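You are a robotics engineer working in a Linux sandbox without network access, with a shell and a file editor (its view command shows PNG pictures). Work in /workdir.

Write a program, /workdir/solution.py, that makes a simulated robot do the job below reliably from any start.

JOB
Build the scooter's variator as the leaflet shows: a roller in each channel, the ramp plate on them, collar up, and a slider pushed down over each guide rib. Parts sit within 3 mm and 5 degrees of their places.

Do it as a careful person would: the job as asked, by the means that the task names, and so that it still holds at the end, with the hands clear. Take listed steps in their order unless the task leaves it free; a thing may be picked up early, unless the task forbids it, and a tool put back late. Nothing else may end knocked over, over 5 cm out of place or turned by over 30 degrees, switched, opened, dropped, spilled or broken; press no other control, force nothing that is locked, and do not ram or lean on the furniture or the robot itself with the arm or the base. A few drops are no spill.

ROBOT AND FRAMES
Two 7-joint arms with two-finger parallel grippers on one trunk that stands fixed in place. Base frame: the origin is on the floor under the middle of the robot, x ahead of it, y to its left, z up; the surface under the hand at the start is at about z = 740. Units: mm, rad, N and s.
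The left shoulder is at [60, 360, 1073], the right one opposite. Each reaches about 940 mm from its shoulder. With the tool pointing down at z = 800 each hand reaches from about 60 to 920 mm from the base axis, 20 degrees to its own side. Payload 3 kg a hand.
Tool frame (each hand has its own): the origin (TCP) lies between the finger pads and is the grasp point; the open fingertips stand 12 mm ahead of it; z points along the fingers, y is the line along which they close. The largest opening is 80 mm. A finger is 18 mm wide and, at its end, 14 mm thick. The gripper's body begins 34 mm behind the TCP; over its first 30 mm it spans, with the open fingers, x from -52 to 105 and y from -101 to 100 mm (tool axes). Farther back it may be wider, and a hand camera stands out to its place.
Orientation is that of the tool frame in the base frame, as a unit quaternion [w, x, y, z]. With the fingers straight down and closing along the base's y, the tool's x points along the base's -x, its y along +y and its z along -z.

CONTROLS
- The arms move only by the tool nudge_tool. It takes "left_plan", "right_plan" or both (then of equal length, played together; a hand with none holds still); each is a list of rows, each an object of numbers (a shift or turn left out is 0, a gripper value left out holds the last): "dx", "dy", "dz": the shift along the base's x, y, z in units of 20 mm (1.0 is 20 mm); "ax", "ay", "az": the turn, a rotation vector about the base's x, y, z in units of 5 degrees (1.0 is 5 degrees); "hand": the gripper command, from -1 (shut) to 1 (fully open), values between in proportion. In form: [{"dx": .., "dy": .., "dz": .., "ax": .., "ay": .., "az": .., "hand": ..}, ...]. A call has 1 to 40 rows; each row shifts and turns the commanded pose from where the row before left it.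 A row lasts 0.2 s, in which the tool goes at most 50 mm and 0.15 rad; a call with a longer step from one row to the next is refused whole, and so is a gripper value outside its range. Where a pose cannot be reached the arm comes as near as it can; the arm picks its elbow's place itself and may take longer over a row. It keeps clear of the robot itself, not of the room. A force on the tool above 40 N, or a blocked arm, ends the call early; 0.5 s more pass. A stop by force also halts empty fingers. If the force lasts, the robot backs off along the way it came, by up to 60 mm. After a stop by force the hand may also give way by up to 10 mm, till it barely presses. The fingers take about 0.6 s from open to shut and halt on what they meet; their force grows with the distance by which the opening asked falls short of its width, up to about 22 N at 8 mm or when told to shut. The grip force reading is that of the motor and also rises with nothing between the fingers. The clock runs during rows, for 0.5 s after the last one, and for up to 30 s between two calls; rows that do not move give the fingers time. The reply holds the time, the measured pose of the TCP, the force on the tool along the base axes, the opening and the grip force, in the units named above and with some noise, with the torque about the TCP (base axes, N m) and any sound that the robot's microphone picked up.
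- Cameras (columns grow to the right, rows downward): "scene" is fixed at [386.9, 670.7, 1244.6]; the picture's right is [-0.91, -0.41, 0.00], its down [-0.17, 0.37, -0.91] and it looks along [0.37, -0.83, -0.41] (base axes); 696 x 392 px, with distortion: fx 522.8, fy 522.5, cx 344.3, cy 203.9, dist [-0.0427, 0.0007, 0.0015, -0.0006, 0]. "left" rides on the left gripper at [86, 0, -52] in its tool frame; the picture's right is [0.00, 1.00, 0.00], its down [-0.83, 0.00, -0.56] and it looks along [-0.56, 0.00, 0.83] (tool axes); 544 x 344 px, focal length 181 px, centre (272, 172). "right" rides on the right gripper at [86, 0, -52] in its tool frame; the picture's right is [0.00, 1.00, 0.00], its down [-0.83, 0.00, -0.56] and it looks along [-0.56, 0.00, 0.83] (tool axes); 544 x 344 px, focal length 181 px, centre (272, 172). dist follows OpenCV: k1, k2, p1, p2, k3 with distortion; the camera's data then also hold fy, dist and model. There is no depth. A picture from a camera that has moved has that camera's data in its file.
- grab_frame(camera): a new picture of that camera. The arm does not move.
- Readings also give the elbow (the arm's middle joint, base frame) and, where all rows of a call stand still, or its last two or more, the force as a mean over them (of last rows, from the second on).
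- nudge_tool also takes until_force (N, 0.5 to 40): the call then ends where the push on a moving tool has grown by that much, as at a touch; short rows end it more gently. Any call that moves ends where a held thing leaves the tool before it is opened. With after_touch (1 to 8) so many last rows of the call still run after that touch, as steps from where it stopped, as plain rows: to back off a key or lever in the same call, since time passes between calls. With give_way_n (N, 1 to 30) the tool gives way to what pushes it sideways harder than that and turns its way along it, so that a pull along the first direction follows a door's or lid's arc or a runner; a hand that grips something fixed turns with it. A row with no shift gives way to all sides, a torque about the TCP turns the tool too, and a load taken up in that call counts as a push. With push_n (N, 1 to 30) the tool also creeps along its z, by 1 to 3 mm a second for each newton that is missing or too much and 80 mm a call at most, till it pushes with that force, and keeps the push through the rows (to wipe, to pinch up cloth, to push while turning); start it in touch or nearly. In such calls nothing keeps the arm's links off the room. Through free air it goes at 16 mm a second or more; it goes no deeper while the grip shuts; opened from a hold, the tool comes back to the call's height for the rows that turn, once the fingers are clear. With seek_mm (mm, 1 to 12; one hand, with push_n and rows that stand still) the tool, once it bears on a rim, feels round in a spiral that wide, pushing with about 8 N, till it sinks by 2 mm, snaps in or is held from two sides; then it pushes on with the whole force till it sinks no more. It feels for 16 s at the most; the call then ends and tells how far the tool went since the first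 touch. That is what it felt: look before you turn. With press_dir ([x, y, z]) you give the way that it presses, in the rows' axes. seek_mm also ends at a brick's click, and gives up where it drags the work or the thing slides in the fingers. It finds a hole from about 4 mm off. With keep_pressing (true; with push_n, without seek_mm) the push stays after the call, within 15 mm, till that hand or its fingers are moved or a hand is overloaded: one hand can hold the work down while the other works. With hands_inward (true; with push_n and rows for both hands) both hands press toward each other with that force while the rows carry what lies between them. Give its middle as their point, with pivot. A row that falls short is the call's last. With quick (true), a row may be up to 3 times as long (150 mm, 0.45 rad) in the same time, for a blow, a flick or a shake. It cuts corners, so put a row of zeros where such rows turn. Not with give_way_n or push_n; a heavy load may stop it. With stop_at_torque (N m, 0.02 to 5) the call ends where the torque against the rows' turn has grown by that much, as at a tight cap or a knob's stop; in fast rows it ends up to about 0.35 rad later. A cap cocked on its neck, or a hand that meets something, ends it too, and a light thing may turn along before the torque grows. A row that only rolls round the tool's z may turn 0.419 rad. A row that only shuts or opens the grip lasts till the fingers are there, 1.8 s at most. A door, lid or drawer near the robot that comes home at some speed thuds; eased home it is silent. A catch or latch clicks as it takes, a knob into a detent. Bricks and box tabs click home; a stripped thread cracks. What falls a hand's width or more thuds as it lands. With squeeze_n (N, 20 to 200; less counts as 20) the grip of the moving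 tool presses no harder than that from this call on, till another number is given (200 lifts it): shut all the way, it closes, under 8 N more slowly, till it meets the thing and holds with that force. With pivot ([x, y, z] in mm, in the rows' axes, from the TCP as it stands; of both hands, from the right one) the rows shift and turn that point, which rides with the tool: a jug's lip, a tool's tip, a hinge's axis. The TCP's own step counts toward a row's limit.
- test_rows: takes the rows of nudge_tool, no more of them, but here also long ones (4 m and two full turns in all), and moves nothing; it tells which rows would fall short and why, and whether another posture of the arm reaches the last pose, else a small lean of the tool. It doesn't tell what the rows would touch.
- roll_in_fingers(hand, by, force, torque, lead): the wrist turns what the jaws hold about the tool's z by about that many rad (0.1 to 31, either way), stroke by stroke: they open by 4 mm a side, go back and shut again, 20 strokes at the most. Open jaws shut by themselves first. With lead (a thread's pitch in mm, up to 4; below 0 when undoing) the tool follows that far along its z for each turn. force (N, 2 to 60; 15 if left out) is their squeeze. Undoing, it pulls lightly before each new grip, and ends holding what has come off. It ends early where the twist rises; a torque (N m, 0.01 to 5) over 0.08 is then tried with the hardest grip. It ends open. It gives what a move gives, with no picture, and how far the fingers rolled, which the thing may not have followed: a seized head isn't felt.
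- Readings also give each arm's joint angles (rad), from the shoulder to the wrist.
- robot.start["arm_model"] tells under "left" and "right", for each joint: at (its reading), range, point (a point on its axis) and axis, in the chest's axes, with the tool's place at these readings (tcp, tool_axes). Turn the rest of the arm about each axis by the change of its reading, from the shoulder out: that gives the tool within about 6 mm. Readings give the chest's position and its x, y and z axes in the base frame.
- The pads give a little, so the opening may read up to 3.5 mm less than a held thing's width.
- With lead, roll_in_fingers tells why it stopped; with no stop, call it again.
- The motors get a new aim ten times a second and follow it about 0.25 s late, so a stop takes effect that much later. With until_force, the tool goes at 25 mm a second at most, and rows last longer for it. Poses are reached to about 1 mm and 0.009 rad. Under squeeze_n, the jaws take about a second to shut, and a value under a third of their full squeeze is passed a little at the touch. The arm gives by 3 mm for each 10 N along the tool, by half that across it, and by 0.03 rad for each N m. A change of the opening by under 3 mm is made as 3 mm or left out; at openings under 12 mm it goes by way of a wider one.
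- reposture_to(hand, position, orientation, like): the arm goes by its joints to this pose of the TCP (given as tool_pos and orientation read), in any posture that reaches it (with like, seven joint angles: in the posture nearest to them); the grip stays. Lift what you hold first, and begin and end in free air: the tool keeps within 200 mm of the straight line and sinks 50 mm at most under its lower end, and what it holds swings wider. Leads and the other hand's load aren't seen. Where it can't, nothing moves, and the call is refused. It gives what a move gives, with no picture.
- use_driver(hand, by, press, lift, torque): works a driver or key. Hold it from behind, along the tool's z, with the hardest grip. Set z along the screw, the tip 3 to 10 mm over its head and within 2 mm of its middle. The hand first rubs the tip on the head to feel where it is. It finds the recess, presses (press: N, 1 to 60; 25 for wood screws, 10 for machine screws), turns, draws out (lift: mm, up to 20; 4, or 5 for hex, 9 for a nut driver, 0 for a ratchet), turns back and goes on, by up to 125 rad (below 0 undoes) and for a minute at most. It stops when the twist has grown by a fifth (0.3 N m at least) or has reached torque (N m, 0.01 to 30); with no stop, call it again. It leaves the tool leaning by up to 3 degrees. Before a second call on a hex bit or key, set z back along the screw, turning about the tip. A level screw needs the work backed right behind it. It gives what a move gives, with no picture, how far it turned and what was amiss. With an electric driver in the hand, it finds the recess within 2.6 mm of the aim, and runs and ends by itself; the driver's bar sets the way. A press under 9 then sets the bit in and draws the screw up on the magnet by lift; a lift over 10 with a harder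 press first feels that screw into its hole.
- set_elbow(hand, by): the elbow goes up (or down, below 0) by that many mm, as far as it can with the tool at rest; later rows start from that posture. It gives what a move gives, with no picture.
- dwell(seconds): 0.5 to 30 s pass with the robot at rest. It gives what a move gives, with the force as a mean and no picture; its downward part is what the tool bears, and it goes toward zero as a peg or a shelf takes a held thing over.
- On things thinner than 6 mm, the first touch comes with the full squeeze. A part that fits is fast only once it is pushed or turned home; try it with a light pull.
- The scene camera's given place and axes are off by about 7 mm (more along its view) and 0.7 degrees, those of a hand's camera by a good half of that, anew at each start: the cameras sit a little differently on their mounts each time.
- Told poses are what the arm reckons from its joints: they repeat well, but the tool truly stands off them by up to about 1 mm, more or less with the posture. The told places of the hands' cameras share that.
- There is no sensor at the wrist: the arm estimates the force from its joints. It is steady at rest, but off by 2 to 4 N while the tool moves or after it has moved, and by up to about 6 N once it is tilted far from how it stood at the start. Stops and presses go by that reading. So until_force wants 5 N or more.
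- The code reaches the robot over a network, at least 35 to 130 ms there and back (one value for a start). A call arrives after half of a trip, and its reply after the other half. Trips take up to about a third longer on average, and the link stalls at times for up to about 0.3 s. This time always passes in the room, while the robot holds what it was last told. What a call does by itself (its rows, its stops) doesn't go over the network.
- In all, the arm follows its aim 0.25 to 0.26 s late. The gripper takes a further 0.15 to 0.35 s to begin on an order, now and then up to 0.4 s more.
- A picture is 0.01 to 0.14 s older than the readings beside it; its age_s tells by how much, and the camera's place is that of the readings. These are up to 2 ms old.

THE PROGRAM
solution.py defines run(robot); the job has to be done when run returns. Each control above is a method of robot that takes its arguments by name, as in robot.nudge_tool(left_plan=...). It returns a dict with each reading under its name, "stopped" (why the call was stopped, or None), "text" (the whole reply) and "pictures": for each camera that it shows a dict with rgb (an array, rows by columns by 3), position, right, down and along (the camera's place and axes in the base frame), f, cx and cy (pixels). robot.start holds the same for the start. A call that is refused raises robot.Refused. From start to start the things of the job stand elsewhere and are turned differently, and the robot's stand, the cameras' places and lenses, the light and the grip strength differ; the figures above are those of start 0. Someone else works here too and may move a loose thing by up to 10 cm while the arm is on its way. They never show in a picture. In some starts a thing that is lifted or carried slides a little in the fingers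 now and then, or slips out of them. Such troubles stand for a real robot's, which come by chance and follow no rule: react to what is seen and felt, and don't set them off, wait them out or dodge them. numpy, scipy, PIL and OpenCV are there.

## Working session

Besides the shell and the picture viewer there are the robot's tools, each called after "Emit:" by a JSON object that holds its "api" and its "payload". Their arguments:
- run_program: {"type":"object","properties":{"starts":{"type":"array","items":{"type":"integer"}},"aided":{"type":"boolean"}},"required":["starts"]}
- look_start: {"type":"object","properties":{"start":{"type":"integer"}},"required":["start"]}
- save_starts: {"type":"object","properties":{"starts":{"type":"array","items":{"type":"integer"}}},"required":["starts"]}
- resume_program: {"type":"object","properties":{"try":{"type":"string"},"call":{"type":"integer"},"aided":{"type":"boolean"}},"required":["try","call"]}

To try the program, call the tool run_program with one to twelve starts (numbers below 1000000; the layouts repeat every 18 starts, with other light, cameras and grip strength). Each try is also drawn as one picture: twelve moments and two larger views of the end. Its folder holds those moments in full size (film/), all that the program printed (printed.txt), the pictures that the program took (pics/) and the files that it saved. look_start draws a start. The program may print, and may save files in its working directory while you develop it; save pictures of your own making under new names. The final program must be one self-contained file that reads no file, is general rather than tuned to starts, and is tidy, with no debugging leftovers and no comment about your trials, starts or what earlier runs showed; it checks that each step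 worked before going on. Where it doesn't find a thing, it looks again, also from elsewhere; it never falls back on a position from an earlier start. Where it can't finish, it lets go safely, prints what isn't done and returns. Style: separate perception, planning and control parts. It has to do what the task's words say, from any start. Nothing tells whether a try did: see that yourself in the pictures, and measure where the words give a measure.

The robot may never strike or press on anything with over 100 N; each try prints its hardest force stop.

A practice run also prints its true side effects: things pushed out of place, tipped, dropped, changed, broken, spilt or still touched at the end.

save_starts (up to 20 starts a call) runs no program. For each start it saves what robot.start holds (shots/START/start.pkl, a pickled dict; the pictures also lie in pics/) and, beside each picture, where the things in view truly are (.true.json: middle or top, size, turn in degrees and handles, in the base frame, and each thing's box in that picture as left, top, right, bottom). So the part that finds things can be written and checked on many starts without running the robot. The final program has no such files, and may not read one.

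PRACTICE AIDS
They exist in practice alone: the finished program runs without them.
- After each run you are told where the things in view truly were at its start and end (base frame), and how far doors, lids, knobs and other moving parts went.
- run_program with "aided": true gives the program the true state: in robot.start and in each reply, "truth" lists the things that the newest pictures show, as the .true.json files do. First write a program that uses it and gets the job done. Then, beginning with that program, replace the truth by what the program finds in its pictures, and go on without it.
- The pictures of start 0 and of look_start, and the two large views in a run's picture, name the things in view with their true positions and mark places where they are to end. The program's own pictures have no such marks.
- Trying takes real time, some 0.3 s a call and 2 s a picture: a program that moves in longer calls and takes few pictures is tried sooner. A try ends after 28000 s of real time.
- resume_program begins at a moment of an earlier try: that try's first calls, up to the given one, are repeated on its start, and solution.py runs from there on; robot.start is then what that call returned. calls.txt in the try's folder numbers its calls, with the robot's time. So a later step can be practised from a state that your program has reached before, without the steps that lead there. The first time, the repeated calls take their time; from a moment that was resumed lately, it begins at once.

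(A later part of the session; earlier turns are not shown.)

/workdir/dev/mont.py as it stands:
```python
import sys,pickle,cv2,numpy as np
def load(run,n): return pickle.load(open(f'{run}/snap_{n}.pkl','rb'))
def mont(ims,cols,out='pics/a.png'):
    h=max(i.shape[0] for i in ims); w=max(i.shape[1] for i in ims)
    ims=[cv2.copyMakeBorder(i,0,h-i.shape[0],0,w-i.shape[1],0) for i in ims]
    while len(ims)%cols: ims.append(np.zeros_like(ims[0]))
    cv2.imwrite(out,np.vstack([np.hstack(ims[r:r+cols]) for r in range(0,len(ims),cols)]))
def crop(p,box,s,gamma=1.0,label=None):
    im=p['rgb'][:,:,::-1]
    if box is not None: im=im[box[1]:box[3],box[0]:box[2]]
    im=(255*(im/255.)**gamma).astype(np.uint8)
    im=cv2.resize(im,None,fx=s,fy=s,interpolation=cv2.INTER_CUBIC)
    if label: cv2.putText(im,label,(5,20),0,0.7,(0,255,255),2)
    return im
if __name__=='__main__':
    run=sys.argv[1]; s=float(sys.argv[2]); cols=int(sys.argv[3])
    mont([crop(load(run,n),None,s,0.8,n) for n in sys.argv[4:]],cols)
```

```bash
cd /workdir; cat src/40_scene.py
```

```text
# --------------------------------------------------------------------------------------
# Perception: the work place and the parts in it
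# --------------------------------------------------------------------------------------

SHAPES = {"roller": ROLLER, "plate": PLATE, "slider": SLIDER}
SEATS = {"roller": ROLLER_SEATS, "plate": [shift(z=PLATE_SEAT)], "slider": SLIDER_SEATS}
RESTS = {"roller": ROLLER_RESTS + [shift(z=CRADLE_HEIGHT)], "slider": SLIDER_RESTS}
YAWS = {"roller": range(0, 180, 15), "plate": range(0, 120, 8), "slider": range(0, 360, 10)}
TUMBLES = {"roller": [turn("x", angle) for angle in (0, 25, 50, 90)], "slider": SLIDER_RESTS}
# How a small part shows from afar: its colour, the height and size of the patch, and the vote that it gets at least.
LOOKS = {"roller": (is_green_or_gold, 12, 12, 0.3), "slider": (is_slate, 9, 14, 0.2)}
# Points on top of a seated roller and plate, and points all over the plate's face.
ROLLER_MARKS, PLATE_MARKS = box_corners((-3, 0, 3), (-4, 0, 4), [8.6]), ring_points(25, PLATE_THICKNESS)
FACE_MARKS = np.vstack([ring_points(radius, PLATE_THICKNESS + 0.7, int(2 * radius), angle + notch, angle + 120 - notch)
                        for radius in np.arange(15.5, 43) for angle in (0, 120, 240)
                        for notch in [np.degrees(np.arcsin(7.5 / radius)) * (radius > 32.7)]])
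SEAT_PLAY = {"roller": (0.5, 0.5, 0.3, 2, FIXED, 2), "plate": (1, 1, 2, 3, 3, 3), "slider": (1, 1, 1.5, 3, 3, 3)}
# How far from its seat, in mm and degrees, a seated part may seem to be, and what share of its edges may be missing.
SEAT_LIMITS = {"roller": (2.5, 10, 0.64), "plate": (2.5, 4, 0.48), "slider": (3.2, 7, 0.64)}
LEAST_SUPPORT, GOOD_SUPPORT, LEAST_PRESENCE = 0.3, 0.55, 0.4
LEAFLET_WIDTH, LEAFLET_DEPTH, LEAFLET_HEIGHT = 420.0, 180.0, 270.0


def block(corners, at=np.eye(4)):
    """A thing of which only the bulk matters."""
    shape = Shape(10.0)
    shape.add_solid(corners)
    return shape, at


def find_board(views):
    """The board's pose; its y points away from the robot."""
    level = BENCH_HEIGHT + BOARD_THICKNESS
    overview = Overview(views, None, (780, 0), (330, 560))
    wood = cv2.morphologyEx(np.uint8(overview.vote(is_wood, level) > 0.5), cv2.MORPH_OPEN, disc(4))
    for patch in overview.patches(wood)[:3]:
        centre, size, angle = cv2.minAreaRect(np.float32(patch))
        if np.abs(np.sort(size) - sorted(BOARD_SIZE)).max() < 40:
            yaw = wrapped(angle + 90 * (size[0] > size[1]), 180) - 90
            fit = fit_shape(BOARD, shift(*centre, level) @ turn("z", yaw), views,
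                            (6, 6, 3, FIXED, FIXED, 2), (7, 5, 3, 2, 2))
            if fit.support > LEAST_SUPPORT:
                return fit.pose
    raise Setback("the board is not in sight")


def find_bench(overview, board):
    """The bench, and walls that keep the hand from whatever stands beside it."""
    top = overview.vote(lambda layer: is_bench(layer) + is_wood(layer), board[2, 3] - BOARD_THICKNESS) > 0.5
    places = overview.patches(cv2.morphologyEx(np.uint8(top), cv2.MORPH_OPEN, disc(8)))[0]
    x, y, _ = apply(inverse(board), np.c_[places, np.zeros(len(places))]).T
    front, left, right = y.min() - 4, x.min() - 4, x.max() + 4
    return [block(box_corners((left, right), (front, 800), (-60, -BOARD_THICKNESS)), board),
            *(block(box_corners(xs, (front + 150, 800), (-60, 300)), board)
              for xs in ((left - 400, left - 100), (right + 100, right + 400)))]


def find_leaflet(overview, board):
    """The leaflet's stand, as a ramp that rises from its lower edge."""
    level = board[2, 3] - BOARD_THICKNESS
    behind = (overview.places - board[:2, 3]) @ board[:2, 1] > BOARD_SIZE[1] / 2
    white = (overview.vote(is_white, level, [(BOARD, board)]) > 0.6) & behind
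    patches = [patch for patch in overview.patches(cv2.morphologyEx(np.uint8(white), cv2.MORPH_OPEN, disc(2)))
               if len(patch) > 300]
    if not patches:
        return []
    hull = cv2.approxPolyDP(cv2.convexHull(np.float32(np.vstack(patches))), 3, True)[:, 0]
    start, end = max(zip(hull, np.roll(hull, -1, 0)), key=lambda edge: edge[0][1] - edge[1][1])
    length = apart(start, end)
    half = max(length, 2 * LEAFLET_WIDTH - length) / 2 + 10
    at = shift(*(start + end) / 2, level) @ turn("z", np.degrees(np.arctan2(*(end - start)[::-1])))
    return [block(np.vstack([box_corners((-half, half), (-4, 300), [0]),
                             box_corners((-half, half), (LEAFLET_DEPTH - 4, 300), [LEAFLET_HEIGHT])]), at)]


def find_pulley(overview, board):
    for place, _ in overview.peaks(overview.vote(is_grey, board[2, 3] + 45), 2 * RIM_OUTSIDE, 0.3):
        if on_board(board, place, 0):
            guesses = [shift(*place, board[2, 3]) @ turn("z", yaw) for yaw in range(0, 120, 8)]
            fit = search_shape(PULLEY, guesses, overview.views, 8, (3, 3, 2, FIXED, FIXED, 5), finalists=5)[0]
            if fit.support > LEAST_SUPPORT:
                return fit.pose
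    raise Setback("the pulley is not in sight")


def on_board(board, places, margin):
    """Whether these places lie on the board, widened by the margin."""
    local = (np.asarray(places)[..., :2] - board[:2, 3]) @ board[:2, :2]
    return np.all(np.abs(local) < np.array(BOARD_SIZE) / 2 + margin, -1)


def clearest_views(views, place, things, count=3):
    """The nearest views that show what is at this place past these things."""
    around = place + ring_points(6, 0, 8)
    return sorted(views, key=lambda view: np.linalg.norm(view.eye - place)
                  + 1000 * view.hidden(around, things).mean())[:count]


def locate(kind, place, views, board, things):
    """The best fit of a part that rests, in any of its ways, on the board or the bench near that place."""
    floors = [board[2, 3]] * bool(on_board(board, place, 8))
    floors += [board[2, 3] - BOARD_THICKNESS] * (not on_board(board, place, -2))
    blockers = [(shape, pose) for shape, pose in things if apart(pose[:3, 3], place) < 150] + [(BOARD, board)]
    guesses = [shift(*place[:2], floor) @ turn("z", yaw) @ rest
               for floor in floors for rest in RESTS[kind] for yaw in YAWS[kind]]
    views = clearest_views(views, np.append(place[:2], floors[0] + 16), blockers)
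    return search_shape(SHAPES[kind], guesses, views, 6, (2, 2, 0.5, FIXED, FIXED, 6), blockers,
                        finalists=16 if kind == "slider" else 8)[0]


def golden_disc(place, views, board, things):
    """The pose, near that place, of a disc of the plate's size that is gold inside its rim and not gold outside."""
    verdicts = []
    for view in views:
        image = tones(view, board)
        doubtful = ~view.clear(things) | (image[..., 2] > 0.25)
        verdicts.append(cv2.GaussianBlur(np.maximum(is_gold(image), np.float32(0.5 * doubtful)), (0, 0), 1.5))
    rims = np.vstack([ring_points(PLATE_RADIUS + margin, PLATE_THICKNESS / 2, 30) for margin in (-3, 3)])
    best = np.array([[*place[:2], board[2, 3] + 30, 0, 0, 0]])
    for spread in np.geomspace(1, 0.02, 12):
        tried = np.random.normal(best[np.random.randint(len(best), size=3000)], spread * np.array([20, 20, 25, 0.5, 0.5, 0]))
        points = rims @ Rotation.from_rotvec(-tried[:, 3:]).as_matrix() + tried[:, None, :3]
        votes = sum(np.where(view.inside(pixels := view.project(points)), sample(verdict, pixels), 0.5)
                    for view, verdict in zip(views, verdicts))
        best = tried[np.argsort(votes @ np.repeat([-1, 1], 30))[:40]]
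    return twisted(shift(*best[0, :3]), best[0, 3:])


def locate_plate(place, views, board, things, more_guesses=()):
    """The best fit of the plate, at any height and tilt near that place."""
    rough = golden_disc(place, views, board, things)
    views = clearest_views(views, rough[:3, 3] + 16 * UP, things)
    fit = search_shape(PLATE, [*(rough @ turn("z", yaw) for yaw in YAWS["plate"]), *more_guesses], views, 2.4,
                       (3, 3, 3, 4, 4, 6), things, finalists=6)[0]
    if angle_between(fit.pose[:3, 2], UP) < 2:
        level = shift(*fit.pose[:3, 3]) @ turn("z", yaw_of(fit.pose))
        return fit_shape(PLATE, level, views, (2, 2, 2, FIXED, FIXED, 3), (3, 2, 1.5, 1.5), things)
    return fit


def locate_fallen(kind, place, views, terrain, things, more_guesses=()):
    """The best fit of a part that has fallen onto other things near that place, and lies there any way up."""
    guesses = np.array([shift(*(place[:2] + offset[:2])) @ turn("z", yaw) @ tumble for tumble in TUMBLES[kind]
                        for yaw in range(0, 360, 15)
                        for offset in box_corners((-3, 0, 3), (-3, 0, 3), [0])])
    guesses[:, 2, 3] -= terrain.room_under(guesses, skin_points(np.vstack(SHAPES[kind].corners), 2), 0)
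    blockers = [(shape, pose) for shape, pose in things if apart(pose[:3, 3], place) < 100]
    return search_shape(SHAPES[kind], [*guesses, *more_guesses], views, 1.6, (2, 2, 2, 10, 10, 10), blockers, 24)[0]


@dataclass(eq=False)
class Part:
    kind: str
    pose: np.ndarray
    exact: bool = False     # whether it has been seen from close by where it now lies

    @property
    def middle(self):
        return apply(self.pose, (0, 0, COLLAR_TOP / 2 if self.kind == "plate" else 0))


class Scene:
    """What is where: the furniture, the pulley with what is seated in it, and the loose parts."""

    def __init__(self, views):
        self.board = find_board(views)
        overview = Overview(views, self.board, self.board[:2, 3], (300, 560))
        self.pulley = find_pulley(overview, self.board)
        self.board[2, 3] = (self.board[2, 3] + self.pulley[2, 3]) / 2
        room = find_bench(overview, self.board) + find_leaflet(overview, self.board)
        heights = Terrain(room).height(overview.places, 8)
        in_reach = np.min([np.linalg.norm(overview.places - at[:2], axis=-1) for at in SHOULDERS.values()], 0) < 930
        self.open_places = in_reach * (heights < self.board[2, 3]) * cv2.erode(np.uint8(heights > 0), disc(16))
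        self.ground = Terrain(room + [(BOARD, self.board)])
        self.stands, self.loose, self.seated, self.vain_places = [], [], {}, []

    def free_seats(self, kind):
        return [number for number in range(len(SEATS[kind])) if (kind, number) not in self.seated]

    def parts(self, kind):
        return [part for part in self.loose if part.kind == kind]

    def in_pulley(self, part):
        return apart(part.middle, self.pulley[:3, 3]) < RIM_OUTSIDE and part.middle[2] > self.pulley[2, 3] + CHANNEL_FLOOR

    def missing(self, kind):
        return max(0, len(self.free_seats(kind)) - len(self.parts(kind)))

    def is_vacant(self, pose, but=None):
        return all(np.linalg.norm((pose - part.pose)[:3, 3]) > 10 for part in self.loose if part is not but)

    def assembly(self):
        return [(PULLEY, self.pulley)] + [(SHAPES[kind], self.pulley @ pose) for (kind, _), pose in self.seated.items()]

    def things(self, without=None):
        return self.assembly() + self.stands + [(SHAPES[part.kind], part.pose)
                                                for part in self.loose if part is not without]

    def terrain(self, without=None):
        return Terrain(self.things(without), self.ground)

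    def free_cradles(self):
        return [pose for shape, pose in self.stands if shape is CRADLE
                and all(apart(pose[:3, 3], part.pose[:3, 3]) > 20 for part in self.loose)]

    def note_stand(self, part):
        """A roller or the plate that lies above the board shows where its stand is."""
        place, height = part.pose[:3, 3], part.pose[2, 3] - self.board[2, 3]
        if part.kind == "roller" and abs(height - CRADLE_HEIGHT) < 2:
            stand = CRADLE, part.pose
        elif part.kind == "plate" and abs(height - PLATE_STAND_HEIGHT) < 3 and angle_between(part.pose[:3, 2], UP) < 2:
            stand = block(np.vstack([ring_points(26, 0), ring_points(26, -PLATE_STAND_HEIGHT)]), part.pose)
        else:
            return
        self.stands = [other for other in self.stands if apart(other[1][:3, 3], place) > 15] + [stand]

    def find_loose(self, views):
        """Finds anew the parts on the board and the bench; a known one that does not show wants a closer look."""
        overview = Overview(views, self.board, self.board[:2, 3], (300, 560))
        level, known, self.loose = self.board[2, 3], [part for part in self.loose if not self.in_pulley(part)], []
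        if self.missing("plate"):
            votes = np.maximum(*(overview.vote(is_gold, level + height) for height in (13, RIM_TOP)))
            fits = [locate_plate(place, views, self.board, self.assembly())
                    for place, _ in overview.peaks(votes * self.open_places, 80, 0.25)[:3]]
            self.adopt("plate", [(fit.support, fit.pose) for fit in fits if fit.support > LEAST_SUPPORT], known)
        beside = self.open_places * (np.linalg.norm(overview.places - self.pulley[:2, 3], axis=-1) > PEDESTAL_RADIUS + 3)
        for kind, (judge, height, size, least) in LOOKS.items():
            if not self.missing(kind):
                continue
            screens = self.assembly() + [(SHAPES[part.kind], part.pose) for part in self.loose]
            votes = np.maximum(overview.vote(judge, level + height, screens) * on_board(self.board, overview.places, 6),
                               overview.vote(judge, level + height - BOARD_THICKNESS, screens + [(BOARD, self.board)]))
            fits = [(vote, locate(kind, place, views, self.board, screens))
                    for place, vote in overview.peaks(votes * beside, size, least)[:self.missing(kind) + 3]]
            self.adopt(kind, [(vote * fit.support, fit.pose) for vote, fit in fits], known)
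        self.loose += [Part(part.kind, part.pose) for part in known
                       if self.is_vacant(part.pose) and (part.kind != "plate" or self.missing("plate"))]

    def adopt(self, kind, sightings, known):
        """Takes the likeliest of these (likelihood, pose) pairs for the parts that are missing."""
        def trust(sighting):
            return sighting[0] * 0.3 ** sum(apart(place, sighting[1][:3, 3]) < 12 for place in self.vain_places)

        for likelihood, pose in sorted(sightings, key=trust, reverse=True):
            if self.missing(kind) and self.is_vacant(pose):
                same = [part for part in known if part.kind == kind and apart(part.pose[:3, 3], pose[:3, 3]) < 4]
                self.loose.append(same[0] if same else Part(kind, pose))
                if likelihood > LEAST_SUPPORT:
                    self.note_stand(self.loose[-1])

    def find_fallen(self, kind, views):
        """Finds parts that lie in the pulley but not in a seat: rollers before the plate is in, sliders after."""
        if (kind == "slider") != (("plate", 0) in self.seated):
            return
        judge, size = is_green_or_gold if kind == "roller" else is_dark, LOOKS[kind][2]
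        overview = Overview(views, self.board, self.pulley[:2, 3], (50 + size,) * 2)
        votes = overview.vote(judge, self.pulley[2, 3] + SEATS[kind][0][2, 3] + 8,
                              [thing for thing in self.assembly() if thing[0] is SHAPES[kind]])
        votes *= np.linalg.norm(overview.places - self.pulley[:2, 3], axis=-1) < RIM_INSIDE - 2
        fits = []
        for place, _ in overview.peaks(votes, size, 0.55)[:self.missing(kind) + 3]:
            unseated = [shift(z=z) @ self.pulley @ SEATS[kind][number] for number in self.free_seats(kind)
                        for z in range(3, 16, 2) if apart((self.pulley @ SEATS[kind][number])[:3, 3], place) < 12]
            fits.append(locate_fallen(kind, place, views, self.terrain(), self.things(), unseated))
        for fit in sorted(fits, key=lambda fit: -fit.merit):
            borne_out = (fit.support > 1.4 * LEAST_SUPPORT if kind == "roller" else
                         fit.support > LEAST_SUPPORT and self.presence(kind, fit.pose, views, self.things()) > LEAST_PRESENCE)
            if borne_out and self.missing(kind) and all(
                    np.linalg.norm((fit.pose - pose)[:3, 3]) > 10 for _, pose in self.things()):
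                self.loose.append(Part(kind, fit.pose, exact=True))

    def shown_closely(self, part, views):
        around = part.middle + ring_points(10, 0, 8)
        return all(np.linalg.norm(view.eye - part.pose[:3, 3]) < 135 and not view.hidden(around, self.things(part)).any()
                   for view in views)

    def refine(self, part, views):
        """Fits a part anew in close views, and tells whether it is still there."""
        kind, others = part.kind, self.things(part)
        if kind == "plate":
            fit = locate_plate(part.pose[:3, 3], views, self.board, others, [part.pose])
        else:
            fit = locate(kind, part.pose[:3, 3], views, self.board, others)
            if fit.support < GOOD_SUPPORT:
                tilted = locate_fallen(kind, fit.pose[:3, 3], views, self.terrain(part), others)
                fit = tilted if tilted.support > fit.support + 0.12 else fit
        there = self.is_vacant(fit.pose, part) and self.bears_out(kind, fit, views, others)
        if there:
            part.pose, part.exact = fit.pose, True
            self.note_stand(part)
        return there

    def bears_out(self, kind, fit, views, others):
        """Whether close views show a part where this fit puts it.

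        The board's edge can mimic a part's edges and a shadow its contrast, so it takes two signs.
        """
        if kind == "roller":
            marks = fit.pose[:3, 3] + box_corners(*[(-5, -2.5, 0, 2.5, 5)] * 3)
            return fit.support > GOOD_SUPPORT or self.colour_share(is_green, marks, views, []) > 0.15
        shape, judge = SHAPES[kind], is_slate if kind == "slider" else is_brass
        return sum([fit.support > LEAST_SUPPORT, all(stands_out(view, shape, fit.pose) for view in views),
                    self.colour_share(judge, apply(fit.pose, 0.7 * shape.points), views, others) > 0.07]) >= 2

    def forget(self, part):
        """Drops a part that is not where it seemed to be; sightings near that place count for less from now on."""
        self.loose.remove(part)
        self.vain_places.append(part.pose[:3, 3])

    def confirm(self, part, view):
        """Fits a part anew in a last view before it is taken, and tells whether it can still be there."""
        shape, others = SHAPES[part.kind], self.things(part)
        if seen_edges(view, shape, part.pose, others)[3].sum() < 0.6 * seen_edges(view, shape, part.pose)[3].sum() + 1:
            return True
        fit = fit_shape(shape, part.pose, [view], (3, 3, 0.3, FIXED, FIXED, 4), (5, 4, 3, 2, 1.5, 1.5), others)
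        if fit.support > LEAST_SUPPORT:
            part.pose = fit.pose
        return fit.support > LEAST_SUPPORT or stands_out(view, shape, part.pose)

    def refit_pulley(self, views, covered, load=()):
        """Fits the pulley anew, since it can turn on its post, and tells whether that worked."""
        last = moved_to(self.pulley, np.append(self.pulley[:2, 3], self.board[2, 3]))
        blockers = [thing for thing in self.things()[1:] if not (covered and thing[0] is PLATE)] + list(load)

        def best_fit(starts, rise, spans):
            return max((fit_shape(COVERED_PULLEY if covered else PULLEY, last, views, (3, 3, rise, FIXED, FIXED, 15),
                                  spans, blockers, start=start) for start in starts), key=lambda fit: fit.support)

        fit = best_fit([shift(x, y) @ last for x, y in itertools.product(range(-4, 5, 2), repeat=2)], FIXED, (4, 3, 2))
        fit = best_fit([fit.pose @ turn("z", angle) for angle in range(-30, 31, 3)], 0.7, (3, 2, 1.5))
        fit = best_fit([fit.pose], 0.7, (2, 1.5, 1.5))
        if fit.support > LEAST_SUPPORT:
            self.pulley = fit.pose
        return fit.support > LEAST_SUPPORT

    def colour_share(self, judge, marks, views, blockers):
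        """How much of a colour the views show at these points."""
        votes = [judge(sample(tones(view, self.board), view.project(marks)[None]))[0, ~view.hidden(marks, blockers)]
                 for view in views]
        return np.concatenate(votes).sum() / max(sum(map(len, votes)), len(marks) / 2)

    def presence(self, kind, pose, views, others):
        """How well the colours bear out a part at this pose in the pulley, from 0 to 1.

        An empty notch is as dark as a slider, so a slider is told by the plate that it hides.
        """
        if kind != "slider":
            judge, marks = (is_green, ROLLER_MARKS) if kind == "roller" else (is_brass, PLATE_MARKS)
            return self.colour_share(judge, apply(pose, marks), views, others)
        face, back = apply(self.pulley @ SEATS["plate"][0], FACE_MARKS), inverse(pose)
        hidden = [face[SLIDER.blocks(apply(back, face), apply(back, view.eye), skin=1.0)] for view in views]
        return max((self.colour_share(is_dark, marks, [view], others)
                    for marks, view in zip(hidden, views) if len(marks) > 6), default=0.0)

    def fit_in_seat(self, kind, number, views):
        """The fit of a part in this seat, and its presence there."""
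        seat = self.pulley @ SEATS[kind][number]
        others = [(PULLEY, self.pulley)] + [(SHAPES[key[0]], self.pulley @ pose) for key, pose in self.seated.items()
                                            if key != (kind, number)]
        return (fit_shape(SHAPES[kind], seat, views, SEAT_PLAY[kind], blockers=others, frame=seat),
                self.presence(kind, seat, views, others))

    def check_seat(self, kind, number, views):
        """Notes and tells whether a part sits well in this seat."""
        fit, presence = self.fit_in_seat(kind, number, views)
        seat = self.pulley @ SEATS[kind][number]
        flaws = (np.linalg.norm((fit.pose - seat)[:3, 3]), np.degrees(np.linalg.norm(rotation_between(seat, fit.pose))),
                 1 - fit.support)
        if presence > LEAST_PRESENCE and np.less(flaws, SEAT_LIMITS[kind]).all():
            self.seated[kind, number] = SEATS[kind][number]
        else:
            self.seated.pop((kind, number), None)
        return (kind, number) in self.seated

    def proves_seated(self, part, views):
        """Whether a plate that was taken for loose sits well in the pulley after all."""
        return (part.kind == "plate" and self.in_pulley(part) and self.refit_pulley(views, covered=True)
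                and self.check_seat("plate", 0, views))

    def check_seats(self, views):
        """Checks the seats that matter: a slider holds the plate in place, and the plate hides the rollers under it."""
        lid = self.pulley @ SEATS["plate"][0]
        self.refit_pulley(views, self.presence("plate", lid, views, [(PULLEY, self.pulley)]) > LEAST_PRESENCE)
        if any(kind == "slider" for kind, _ in self.seated) or self.check_seat("plate", 0, views):
            for number in range(len(SLIDER_SEATS)):
                self.check_seat("slider", number, views)
            return
        for number, seat in enumerate(ROLLER_SEATS):
            if self.colour_share(is_brass, apply(self.pulley @ seat, ROLLER_MARKS), views, [(PULLEY, self.pulley)]) < 0.2:
                self.check_seat("roller", number, views)
```

```bash
cd /workdir; cat src/00_head.py src/10_shapes.py
```

```text
"""Builds a scooter's variator: six rollers, the ramp plate and three guide sliders.

The file has five parts: the shapes of things, perception, planning, control, and the job.
Lengths are in mm and angles in degrees; a pose is a 4 x 4 matrix in the robot's base frame.
"""
import contextlib
import functools
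import itertools
from dataclasses import dataclass

import cv2
import numpy as np
from scipy.optimize import linear_sum_assignment
from scipy.spatial import ConvexHull
from scipy.spatial.transform import Rotation

SIDES = ("left", "right")
UP = np.array([0.0, 0.0, 1.0])


class Setback(Exception):
    """A step did not work; the job takes stock and tries again."""


def turn(axis, degrees):
    """The pose that turns about "x", "y" or "z"."""
    out = np.eye(4)
    out[:3, :3] = Rotation.from_euler(axis, degrees, degrees=True).as_matrix()
    return out


def shift(x=0.0, y=0.0, z=0.0):
    out = np.eye(4)
    out[:3, 3] = x, y, z
    return out


def inverse(pose):
    out = np.zeros_like(pose)
    out[..., :3, :3] = np.swapaxes(pose[..., :3, :3], -1, -2)
    out[..., :3, 3] = -np.einsum("...ji,...j->...i", pose[..., :3, :3], pose[..., :3, 3])
    out[..., 3, 3] = 1
    return out


def apply(pose, points):
    return np.asarray(points, float) @ pose[:3, :3].T + pose[:3, 3]


def moved_to(pose, position):
    out = pose.copy()
    out[:3, 3] = position
    return out


def twisted(pose, rotation_vector):
    """The pose turned about its own origin by a rotation vector (rad, base axes)."""
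    out = pose.copy()
    out[:3, :3] = Rotation.from_rotvec(rotation_vector).as_matrix() @ pose[:3, :3]
    return out


def rotation_between(start, end):
    return Rotation.from_matrix(end[:3, :3] @ start[:3, :3].T).as_rotvec()


def unit(vectors):
    return vectors / (np.linalg.norm(vectors, axis=-1, keepdims=True) + 1e-12)


def angle_between(a, b):
    return np.degrees(np.arccos(np.clip(unit(a) @ unit(b), -1, 1)))


def yaw_of(pose):
    return np.degrees(np.arctan2(pose[1, 0], pose[0, 0]))


def wrapped(angle, period=360.0):
    return (angle + period / 2) % period - period / 2


def apart(a, b):
    """The level distance between two points."""
    return float(np.hypot(a[0] - b[0], a[1] - b[1]))


# --------------------------------------------------------------------------------------
# Shapes
# --------------------------------------------------------------------------------------

def ring_points(radius, z, count=24, start=0.0, end=360.0):
    angles = np.radians(np.linspace(start, end, count, endpoint=end - start < 360))
    return np.stack([radius * np.cos(angles), radius * np.sin(angles), np.full(count, z)], 1)


def box_corners(xs, ys, zs):
    return np.array(list(itertools.product(xs, ys, zs)), float)


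def ball_around(points):
    middle = (points.min(0) + points.max(0)) / 2
    return np.append(middle, np.sqrt(np.sum((points - middle) ** 2, 1).max()))


class Shape:
    """A thing's edges, as sample points with directions, and its bulk, as convex solids."""

    def __init__(self, spacing):
        self.spacing = spacing
        self.points, self.directions, self.lengths = np.zeros((0, 3)), np.zeros((0, 3)), np.zeros(0)
        self.corners, self.planes, self.balls = [], [], np.zeros((0, 4))

    def _add(self, points, directions, lengths):
        self.points = np.vstack([self.points, points])
        self.directions = np.vstack([self.directions, directions])
        self.lengths = np.append(self.lengths, np.broadcast_to(lengths, len(points)))

    def add_lines(self, *corners, at=np.eye(4)):
        corners = apply(at, corners)
        for a, b in zip(corners, corners[1:]):
            length = np.linalg.norm(b - a)
            count = max(1, round(length / self.spacing))
            self._add(a + np.outer((np.arange(count) + 0.7) / (count + 0.4), b - a),
                      np.tile(unit(b - a), (count, 1)), length / count)

    def add_arc(self, radius, z, start=0.0, end=360.0, at=np.eye(4)):
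        length = radius * np.radians(end - start)
        points = ring_points(radius, z, max(3, round(length / self.spacing)), start, end)
        self._add(apply(at, points), unit(np.cross(UP, points)) @ at[:3, :3].T, length / len(points))

    def add_solid(self, corners, at=np.eye(4)):
        corners = apply(at, corners)
        self.corners.append(corners)
        self.planes.append(np.unique(np.round(ConvexHull(corners).equations, 5), axis=0))
        self.balls = np.vstack([self.balls, ball_around(corners)])

    def add_cylinder(self, radius, bottom, top, at=np.eye(4)):
        self.add_solid(np.vstack([ring_points(radius, bottom), ring_points(radius, top)]), at)

    def add_shape(self, other, at=np.eye(4)):
        self._add(apply(at, other.points), other.directions @ at[:3, :3].T, other.lengths)
        for corners in other.corners:
            self.add_solid(corners, at)

    def edges(self, eye):
        return self.points, self.directions, self.lengths

    def blocks(self, points, eye, skin=0.25):
        """Which lines of sight, from the eye to these points, pass through the bulk."""
        blocked = np.zeros(len(points), bool)
        ball = ball_around(points)
        sight, offsets = eye - ball[:3], self.balls[:, :3] - ball[:3]
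        offsets = offsets - np.outer(np.clip(offsets @ sight / (sight @ sight), 0, 1), sight)
        for planes in itertools.compress(self.planes, np.hypot.reduce(offsets, 1) < self.balls[:, 3] + ball[3] + 1):
            depth = points @ planes[:, :3].T + planes[:, 3] + skin
            slope = (eye - points) @ planes[:, :3].T + 1e-9
            crossing = -depth / slope
            blocked |= np.where(slope < 0, crossing, 0).max(1) < np.where(slope > 0, crossing, 1).min(1)
        return blocked


class RollerShape(Shape):
    """A cylinder along y, whose outline depends on where it is seen from."""

    def __init__(self):
        super().__init__(1.8)
        lying = turn("x", 90)
        for s in (-1, 1):
            self.add_arc(ROLLER_RADIUS - 0.2, s * (ROLLER_LENGTH / 2 - 0.3), at=lying)
            self.add_arc(ROLLER_CORE, s * (ROLLER_LENGTH / 2 - 0.1), at=lying)
        self.add_cylinder(ROLLER_RADIUS - 0.2, 0.2 - ROLLER_LENGTH / 2, ROLLER_LENGTH / 2 - 0.2, lying)

    def edges(self, eye):
        flank = np.arctan2(eye[2], eye[0]) + np.array([-1, 1]) * np.arccos(
            min(1.0, ROLLER_RADIUS / (np.hypot(eye[0], eye[2]) + 1e-6)))
        points = [(ROLLER_RADIUS * np.cos(a), y, ROLLER_RADIUS * np.sin(a))
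                  for a in flank for y in np.linspace(-5.4, 5.4, 7)]
        return (np.vstack([self.points, points]), np.vstack([self.directions, [(0, 1, 0)] * 14]),
                np.append(self.lengths, [2.0] * 14))


# The pulley's origin is on its axis, level with the board; its ribs are at 0, 120 and 240 degrees.
CHANNEL_FLOOR, CHANNEL_TOP, CHANNEL_HALF_WIDTH = 34.7, 43.55, 7.7
HUB_TOP, RIM_TOP, POST_TOP, RIB_TOP = 49.4, 55.0, 66.0, 67.0
PULLEY_RADIUS, RIM_INSIDE, RIM_OUTSIDE, PEDESTAL_RADIUS = 54.2, 46.1, 50.05, 37.0
EAVES_HEIGHT, EAVES_SLOPE = 32.8, 0.25      # the pulley's underside is a cone, which overhangs its pedestal
ROLLER_RADIUS, ROLLER_LENGTH, ROLLER_CORE = 9.0, 14.0, 6.6
PLATE_RADIUS, PLATE_THICKNESS, COLLAR_RADIUS, COLLAR_BORE, COLLAR_TOP = 45.1, 3.0, 14.05, 7.5, 14.6
BOARD_SIZE, BOARD_THICKNESS = (540.0, 300.0), 14.0
CRADLE_HEIGHT, PLATE_STAND_HEIGHT = 14.0, 10.0
PLATE_SEAT = CHANNEL_FLOOR + 2 * ROLLER_RADIUS
ROLLER_SEATS = [turn("z", a) @ shift(26.4, 0, CHANNEL_FLOOR + ROLLER_RADIUS) for a in range(30, 360, 60)]
SLIDER_SEATS = [turn("z", a) @ shift(38.3, 0, PLATE_SEAT + PLATE_THICKNESS) for a in (0, 120, 240)]


def pulley_shape(covered):
    """Once the plate covers the pulley, its bright edge outdoes the rim's inner one and serves in its stead."""
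    shape = Shape(3.0)
    for radius, z in ((RIM_OUTSIDE, RIM_TOP), (PULLEY_RADIUS, EAVES_HEIGHT), (16.9, HUB_TOP), (12.75, HUB_TOP),
                      (5.0, POST_TOP), (7.0, POST_TOP - 2.1)):
        shape.add_arc(radius, z)
    if covered:
        shape.add_shape(PLATE, shift(z=PLATE_SEAT))
    else:
        shape.add_arc(RIM_INSIDE, RIM_TOP)
    shape.add_solid(np.vstack([ring_points(RIM_OUTSIDE, CHANNEL_FLOOR), ring_points(PULLEY_RADIUS, EAVES_HEIGHT),
                               ring_points(15, EAVES_HEIGHT - EAVES_SLOPE * (PULLEY_RADIUS - 15))]))
    shape.add_cylinder(16.9, 24, HUB_TOP)
    shape.add_shape(PEDESTAL)
    shape.add_solid(np.vstack([ring_points(7, 40), ring_points(7, POST_TOP - 2.1), ring_points(5, POST_TOP)]))
    for start in range(0, 360, 15):
        shape.add_solid(np.vstack([ring_points(r, z, 2, start - 1, start + 16)
                                   for r in (RIM_INSIDE + 0.3, RIM_OUTSIDE) for z in (33, RIM_TOP)]))
    for angle in range(30, 360, 60):
        at, half = turn("z", angle), CHANNEL_HALF_WIDTH
        for y in (-half, half):
            shape.add_lines((17, y, CHANNEL_TOP), (38, y, CHANNEL_TOP), at=at)
            shape.add_lines((17, y, CHANNEL_FLOOR), (30.15, y, CHANNEL_FLOOR), (45.5, y, 47.6), at=at)
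        shape.add_lines((30.15, -half, CHANNEL_FLOOR), (30.15, half, CHANNEL_FLOOR), at=at)
        shape.add_arc(RIM_INSIDE, 48.0, angle - 7, angle + 7)
        shape.add_arc(RIM_INSIDE, CHANNEL_TOP, angle + 13, angle + 47)
        shape.add_solid(box_corners((30.15, 46), (-half, half), [CHANNEL_FLOOR]).tolist()
                        + [(46, -half, 48), (46, half, 48)], at)
        shape.add_solid([(x, y, z) for x, y in ((2 * half, 0), (45.7, -17.5), (45.7, 17.5))
                         for z in (33, CHANNEL_TOP)], turn("z", angle + 30))
    for angle in (0, 120, 240):
        at = turn("z", angle)
        for s in (-1, 1):
            shape.add_lines((39.1, 2.05 * s, CHANNEL_TOP), (39.1, 2.05 * s, 61.5), (39.1, 0.68 * s, RIB_TOP),
                            (47.1, 0.68 * s, RIB_TOP), (47.1, 2.05 * s, 61.5), (47.1, 2.05 * s, RIM_TOP), at=at)
        shape.add_solid(np.vstack([box_corners((39.1, 47.1), (-2.05, 2.05), (40, 61.5)),
                                   box_corners((39.1, 47.1), (-0.68, 0.68), [RIB_TOP])]), at)
    return shape


def pedestal_shape():
    shape = Shape(3.0)
    shape.add_cylinder(PEDESTAL_RADIUS, 0, 8)
    shape.add_cylinder(15, 8, 24)
    return shape


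def plate_shape():
    """The origin is in the middle of the underside; the notches are at 0, 120 and 240 degrees."""
    shape, top = Shape(2.0), PLATE_THICKNESS
    for radius, z in ((COLLAR_RADIUS, COLLAR_TOP), (COLLAR_BORE, COLLAR_TOP), (COLLAR_RADIUS, 4.4)):
        shape.add_arc(radius, z)
    shape.add_cylinder(COLLAR_RADIUS, 0, COLLAR_TOP)
    for angle in (0, 120, 240):
        at = turn("z", angle)
        shape.add_arc(PLATE_RADIUS, top, angle + 11, angle + 109)
        shape.add_lines((44.4, -6.65, top), (33.45, -6.65, top), (33.45, 6.65, top), (44.4, 6.65, top), at=at)
        shape.add_solid(box_corners((0, 33.45), (-7.5, 7.5), (0, top)), at)
        shape.add_solid(np.vstack([np.vstack([ring_points(PLATE_RADIUS, z, 12, 8.5, 111.5), (3.84, 6.65, z)])
                                   for z in (0, top)]), at)
    return shape


def slider_shape():
    """The origin is in the middle; the wide head is up and the slot opens toward x."""
    def outline(back, half, z):
        return [(back, -half, z), (6, -half, z), (6, -2.5, z), (0.2, -2.5, z),
                (0.2, 2.5, z), (6, 2.5, z), (6, half, z), (back, half, z), (back, -half, z)]

    shape = Shape(1.5)
    top, neck = outline(-6, 8.45, 8.5), outline(-6, 8.45, -0.1)
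    foot, ankle, sole = outline(-4, 6, -0.1), outline(-4, 6, -6.1), outline(-2.5, 4.3, -8.5)
    shape.add_lines(*top)
    shape.add_lines(*sole)
    shape.add_lines(neck[6], neck[7], neck[0], neck[1])
    for i in (1, 6):
        shape.add_lines(neck[i], foot[i])
    for i in (0, 1, 6, 7):
        shape.add_lines(top[i], neck[i])
        shape.add_lines(foot[i], ankle[i], sole[i])
    for i in (2, 3, 4, 5):
        shape.add_lines(top[i], sole[i])
    for i, s in ((3, -1), (4, 1)):
        shape.add_lines(top[i], (0.2, 8.45 * s, 8.5), (0.2, 8.45 * s, -0.1))
    shape.add_solid(box_corners((-6, 0.2), (-8.45, 8.45), (-0.1, 8.5)))
    shape.add_solid(np.vstack([box_corners((-4, 0.2), (-6, 6), (-6.1, 8)),
                               box_corners((-2.5, 0.2), (-4.3, 4.3), [-8.5])]))
    for s in (-1, 1):
        shape.add_solid(box_corners((-6, 6), (2.5 * s, 8.45 * s), (-0.1, 8.5)))
        shape.add_solid(np.vstack([box_corners((-4, 6), (2.5 * s, 6 * s), (-6.1, 8)),
                                   box_corners((-2.5, 6), (2.5 * s, 4.3 * s), [-8.5])]))
    return shape


def board_shape():
    """The origin is in the middle of the top face, which carries three pegs."""
    shape, (x, y) = Shape(10.0), np.array(BOARD_SIZE) / 2
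    shape.add_lines((-x, -y, 0), (x, -y, 0), (x, y, 0), (-x, y, 0), (-x, -y, 0))
    shape.add_solid(box_corners((-x, x), (-y, y), (-BOARD_THICKNESS, 0)))
    for at in (shift(105, -61.2) @ turn("z", 90), shift(164, -65), shift(211, -65)):
        shape.add_solid(box_corners((-4.2, 4.2), (-2, 2), (0, 9)), at)
    return shape


def cradle_shape():
    """The block that a roller rests on, in the frame of that roller."""
    shape = Shape(2.0)
    shape.add_solid(box_corners((-9.8, 9.8), (-6, 6), (-CRADLE_HEIGHT, -6)))
    return shape


FINGER_LINES = (((8.3, 0.5, 9.5), (8.3, 13.5, 9.71)), ((8.5, 14.45, 9.0), (8.7, 14.53, -5.5)),
                ((8.5, 9.6, 9.0), (8.7, 9.44, -5.4)), ((-8.7, 0.4, -5.65), (-8.7, 8.5, -6.08)),
                ((8.9, 15.51, -6.12), (10.4, 25.48, -23.32), (10.4, 25.23, -33.7)),
                ((-8.7, 7.83, -6.2), (-10.2, 16.57, -21.14), (-10.4, 11.7, -24.4), (-10.4, 11.7, -28.5)),
                ((8.9, 8.05, -6.43), (10.4, 17.46, -23.07)),
                ((10.4, 16.5, -23.35), (10.4, 11.6, -23.3), (10.4, 11.43, -33.7)))


def finger_shape(gap):
    """Both fingers, in the tool frame."""
    shape = Shape(2.0)
    for s in (-1, 1):
        at = shift(y=s * gap / 2) @ np.diag([1.0, s, 1, 1])
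        for line in FINGER_LINES:
            shape.add_lines(*line, at=at)
        shape.add_solid(np.vstack([box_corners((-8.8, 8.8), (0, 14.6), (-6, 9.5)),
                                   box_corners((-6, 6), (0, 14.6), [12])]), at)
        shape.add_solid(np.vstack([box_corners((-9, 9), (8, 15.5), [-6]),
                                   box_corners((-10.5, 10.5), (11.5, 25.5), (-23, -40))]), at)
    return shape


BOARD, CRADLE, PEDESTAL = board_shape(), cradle_shape(), pedestal_shape()
PLATE, ROLLER, SLIDER = plate_shape(), RollerShape(), slider_shape()
PULLEY, COVERED_PULLEY = pulley_shape(covered=False), pulley_shape(covered=True)

# The ways a part can rest on a level surface: its turn, and the height of its origin.
SLIDER_RESTS = [shift(z=8.5), shift(z=6) @ turn("y", -90), shift(z=6) @ turn("y", 90),
                shift(z=8.5) @ turn("x", 90), shift(z=8.5) @ turn("x", -90), shift(z=8.5) @ turn("x", 180)]
ROLLER_RESTS = [shift(z=ROLLER_RADIUS), shift(z=ROLLER_LENGTH / 2) @ turn("x", 90)]
```

```bash
cd /workdir; cat src/70_control.py; cat dev/t69.py; cat dev/lib.py; cat dev/ev.sh dev/sum.sh
```

```text
# --------------------------------------------------------------------------------------
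# Control
# --------------------------------------------------------------------------------------

ROW_KEYS, MOST_ROWS, ROW_TURN = ("dx", "dy", "dz", "ax", "ay", "az"), 40, 0.14
EMPTY_STEP, LOADED_STEP, LEAST_GAP = 35.0, 20.0, 4.0
EASY_POSTURE = [0.0, -0.5, 0.0, 2.6, 0.0, 1.05, 0.0]


@dataclass
class Load:
    kind: str
    held: np.ndarray        # its pose in the tool frame
    home: np.ndarray        # a pose in which it can be set down


class Arm:
    """One arm with its gripper and its camera."""

    def __init__(self, robot, side):
        self.robot, self.side, self.readings = robot, side, robot.start
        self.aim, self.mount, self.load = self.pose, NOMINAL_MOUNT, None

    @property
    def pose(self):
        w, x, y, z = self.readings[f"{self.side}_orientation"]
        pose = shift(*self.readings[f"{self.side}_tool_pos"])
        pose[:3, :3] = Rotation.from_quat([x, y, z, w]).as_matrix()
        return pose

    @property
    def gap(self):
        return self.readings[f"{self.side}_finger_gap"]

    @property
    def winding(self):
        """How far the upper arm has rolled from its easy posture, in rad; this can grow from move to move."""
        return abs(self.readings[f"{self.side}_joint angles"][2])

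    def unwind(self):
        with contextlib.suppress(self.robot.Refused):
            self.readings = self.robot.reposture_to(hand=self.side, position=self.readings[f"{self.side}_tool_pos"],
                                                    orientation=self.readings[f"{self.side}_orientation"],
                                                    like=EASY_POSTURE)
        self.aim = self.pose

    def rows_through(self, poses, step):
        """Rows that lead through these poses and halt at the last, which becomes the aim."""
        rows = []
        for pose in poses:
            slide, spin = pose[:3, 3] - self.aim[:3, 3], rotation_between(self.aim, pose)
            count = int(max(np.linalg.norm(slide) / step, np.linalg.norm(spin) / ROW_TURN)) + 1
            rows += [dict(zip(ROW_KEYS, np.r_[slide / 20, np.degrees(spin) / 5] / count)) for _ in range(count)]
            self.aim = pose
        return rows + [{}]

    def play(self, rows, **options):
        """Plays the rows, and tells why they were stopped if they were."""
        for first in range(0, len(rows), MOST_ROWS):
            try:
                self.readings = self.robot.nudge_tool(**{f"{self.side}_plan": rows[first:first + MOST_ROWS]}, **options)
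            except self.robot.Refused as refusal:
                self.aim = self.pose
                raise Setback(f"the {self.side} arm refused: {refusal}") from None
            stopped = self.readings["stopped"]
            if self.load and (self.gap < LEAST_GAP or "left the tool" in str(stopped)):
                self.aim, lost, self.load = self.pose, self.load, None
                raise Setback(f"the {lost.kind} slipped out of the fingers")
            if stopped:
                self.aim = self.pose
                return stopped
        return None

    def move(self, *poses, step=6.0, **options):
        return self.play(self.rows_through(poses, step), **options)

    def follow(self, path, goal, gap=None, tolerance=3.0):
        """Goes up to the path, sets the opening, goes along the path, and comes down gently to the goal."""
        self.aim = self.pose
        rows = self.rows_through(path[:1], 20.0)
        if gap is not None and abs(gap - self.gap) > 2:
            rows += [{"hand": float(gap / 40 - 1)}, {}]
        stopped = self.play(rows + self.rows_through(path[1:], LOADED_STEP if self.load else EMPTY_STEP))
        for _ in range(2):
            if not stopped and not self.is_at(goal, 2.0):
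                self.aim = self.pose
                stopped = self.move(goal, until_force=10)
        self.aim = self.pose
        if stopped or not self.is_at(goal, tolerance):
            raise Setback(f"the {self.side} arm did not get there ({stopped or 'out of reach'})")

    def is_at(self, goal, tolerance):
        return (np.linalg.norm((self.pose - goal)[:3, 3]) < tolerance
                and np.linalg.norm(rotation_between(self.pose, goal)) < tolerance / 100)

    def rise(self, height, step=6.0, **options):
        return self.move(shift(z=height) @ self.aim, step=step, **options)

    def settle_at(self, goal, tolerance):
        """Comes to the goal, and hunts about it till it is that exact along the closing line."""
        bias = np.zeros(3)
        for wander in (0, 0, 0.6, -0.6, 0.3, -0.9, 0.9, -0.3):
            stopped = self.move(shift(*(bias + wander * unit(goal[:3, 0] * [1, 1, 0]))) @ goal, until_force=8)
            if stopped or not self.is_at(goal, 4.0):
                raise Setback(f"the {self.side} hand was held up ({stopped or 'out of reach'})")
            miss = (goal - self.pose)[:3, 3]
            if abs(miss @ goal[:3, 1]) <= tolerance and np.linalg.norm(miss) < 1.3:
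                break
            bias = np.clip(bias + 0.6 * miss, -2, 2)
        self.aim = shift(*-miss) @ goal

    def shut(self):
        self.play([{"hand": -1.0}, {}, {}])

    def release(self):
        """Opens the fingers by just enough to free what they hold."""
        self.load = None
        self.play([{"hand": min((self.gap + FINGER_PLAY + 0.5) / 40 - 1, 1.0)}, {}, {}])

    def look(self):
        self.readings = self.robot.dwell(seconds=0.5)
        picture = self.robot.grab_frame(camera=self.side)["pictures"][self.side]
        axes = np.eye(4)
        axes[:3, :3] = Rotation.from_matrix(np.transpose([picture[k] for k in ("right", "down", "along")])).as_matrix()
        return View(picture, moved_to(axes @ inverse(NOMINAL_MOUNT), self.pose[:3, 3]), self.gap, self.mount,
                    self.side)
from lib import *
r,n=sys.argv[1],int(sys.argv[2])
sc=state(r,n); part=[p for p in sc.loose if p.kind=='slider'][0]; sc.loose=[part]
pickle.dump((sc.board,sc.pulley),open('/tmp/x.pkl','wb'))
print(desc(part.pose),desc(sc.pulley))
H=sorted(tight_holds(part,sc),key=lambda l:l.cost); print(len(H))
seen={}
for l in H:
    T=l.picking_pose; sw=(l.part.pose@l.turn@l.grasp-T)[:3,3]*-1
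    tips=apply(T,np.vstack(finger_points(round(l.opening),round(l.opening))[0]))
    key=(l.side,round(abs(l.aside)/6),round(np.degrees(np.arctan2(sw[1],sw[0]))/30))
    if key in seen: continue
    seen[key]=1
    print(l.side,'cost %.1f w %.1f aside %.1f'%(l.cost,l.width,l.aside),'sweep',sw.round(),np.round(Rotation.from_matrix(T[:3,:3]*[-1,1,-1]).as_euler('ZYX',degrees=True)),'in hand',inverse(l.grasp)[:3,3].round(1),'spare %.1f'%(spare_reach(l.side,T)),'tip z %.1f'%(tips[:,2].min()-sc.board[2,3]))
import os; os.environ["OMP_NUM_THREADS"]=os.environ["OPENBLAS_NUM_THREADS"]="1"
import glob,pickle,os,sys,json
_src=''.join(open(f).read() for f in sorted(glob.glob('/workdir/src/[0-8]*.py')))
open('/tmp/_all.py','w').write(_src)
exec(compile(_src,'/tmp/_all.py','exec'))
from mont import mont
def oldview(run,n,mount=None):
    p=pickle.load(open(f'/workdir/runs/{run}/snap_{n}.pkl','rb'))
    C=np.eye(4); C[:3,:3]=Rotation.from_matrix(np.stack([p['right'],p['down'],p['along']],1)).as_matrix()
    T=moved_to(C@inverse(NOMINAL_MOUNT),p['pose'][0])
    return View(p,T,p['gap'],NOMINAL_MOUNT if mount is None else mount)
def show(view,things=(),box=None,s=3,gamma=.7,pad=15,label=None,blockers=(),size=None):
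    pts=[seen_edges(view,sh,po,blockers if sh is not view.fingers else None)[1] for sh,po in things]
    al=np.vstack(pts) if pts else np.zeros((0,2))
    if box is None: box=np.r_[np.maximum(al.min(0)-pad,0),al.max(0)+pad].astype(int) if len(al) else [0,0,544,344]
    box=np.array(box)
    im=view.rgb[box[1]:box[3],box[0]:box[2],::-1]
    if size: s=size/max(im.shape[:2])
    im=cv2.resize((255*(im/255.)**gamma).astype(np.uint8),None,fx=s,fy=s,interpolation=cv2.INTER_CUBIC)
    for a in al: cv2.circle(im,tuple(((a-box[:2])*s).astype(int)),1,(0,0,255),-1)
    if label: cv2.putText(im,str(label),(3,14),0,0.5,(0,255,255),1)
    return im
def ortho(view,c,half,s,gamma=0.7,U=(0,-1,0),V=(-1,0,0),grid=5):
    n=int(2*half*s); g=(np.arange(n)+.5)/s-half
    X=np.array(c,float)+g[None,:,None]*np.array(U)+g[:,None,None]*np.array(V)
    im=sample(view.rgb[:,:,::-1].copy(),view.project(X),cv2.INTER_CUBIC)
    im=(255*(im/255.)**gamma).astype(np.uint8)
    for a in np.arange(-(half//grid)*grid,half+1,grid):
        for b in np.arange(-(half//grid)*grid,half+1,grid):
            cv2.circle(im,(int((a+half)*s),int((b+half)*s)),1,(0,0,255),-1)
    return im
def desc(T):
    return np.round(T[:3,3],2).tolist(),np.round(Rotation.from_matrix(T[:3,:3]).as_euler('ZYX',degrees=True),1).tolist()
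def rundir(r):
    a=str(r).split('_')
    return glob.glob(f'/workdir/runs/{int(a[0]):03d}_start'+(a[1] if len(a)>1 else '*'))[0]
def lv(r,n,mount=None):
    p=pickle.load(open(f'{rundir(r)}/view_{int(n):03d}.pkl','rb'))
    p['rgb']=cv2.imdecode(p['png'],1)
    v=View(p,p['tool'],p['gap'],p['mount'] if mount is None else mount); v.side=p['side']; v.truth=p['truth']; v.n=int(n)
    return v
def ids(r): return sorted(int(f[-7:-4]) if f[-8]=='_' else int(f[-8:-4]) for f in glob.glob(f'{rundir(r)}/view_*.pkl'))
def survey_dir(s): return f"{10 if s in (5,8) else 11 if s<10 else 12}_{s}"
def load_survey(s):
    r=survey_dir(s); truth,mounts=pickle.load(open(rundir(r)+'/state.pkl','rb'))
    V=[lv(r,n) for n in ids(r)]
    for v in V: v.mount=mounts[v.side]
    yp=max(t['centre'][1] for t in truth if 'roller' in t['name'])-205
    return V[:8],V[8:],truth,yp
def state(r,n):
    """the scene of a run at a plan"""
    I=ids(r); V=[lv(r,i) for i in I[:8]]; M={}
    for i in I[8:]:
        v=lv(r,i); M.setdefault(v.side,v.mount)
        if len(M)==2: break
    for v in V: v.mount=M.get(v.side,v.mount)
    sc=Scene(V); st=pickle.load(open(f'{rundir(r)}/state_{n:03d}.pkl','rb'))
    sc.pulley=st['pulley']; sc.seated=st['seated']; sc.loose=[Part(*p) for p in st['loose']]
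    sc.stands=[(CRADLE,p) if isinstance(s,str) else block(s,p) for s,p in st['stands']]
    return sc
def holds(part,sc,k=2):
    import time
    t=time.time(); H=sorted(tight_holds(part,sc),key=lambda l:l.cost); print(part.kind,desc(part.pose),len(H),'%.1fs'%(time.time()-t),flush=True)
    for l in H[:k]:
        T=l.picking_pose
        print('   ',l.side,'cost %.1f w %.1f aside %.1f'%(l.cost,l.width,l.aside),np.round(Rotation.from_matrix(T[:3,:3]*[-1,1,-1]).as_euler('ZYX',degrees=True)),apply(inverse(T),part.pose[:3,3]).round(1),'spare %.1f'%(spare_reach(l.side,T)),l.way_out.round(),flush=True)
    return H
#!/bin/bash
# events of one run
grep "^plan_leg\|^!!\|^refit_pulley\|^work_down\|stopped\|^find_fallen\|^confirm\|^grip\|^refine.*False" /workdir/runs/$1/trace.txt | sed 's/plan_leg === //; s/-0\.0/0/g; s/, 0\.0/, 0/g; s/aside 0 //; s/way \[[-0. ]*\]//; s/the force on the tool changed by as much as was asked//' | cut -c1-${2:-200}
#!/bin/bash
# very short trace of a run
for d in /workdir/runs/$1*; do echo "## $d"; cat $d/printed.txt | cut -c1-200; grep "^plan_leg\|^!!\|^\*\*\|^work_down\|^find_fallen\|^refine.*False\|^refit_pulley False\|^confirm False\|stopped" $d/trace.txt | grep -v "^!! assemble" | sed 's/plan_leg === //; s/-0\.0/0/g; s/, 0\.0/, 0/g; s/aside 0 //; s/way \[[-0. ]*\]//; s/the force on the tool changed by as much as was asked//' | cut -c1-${2:-190}; done
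```

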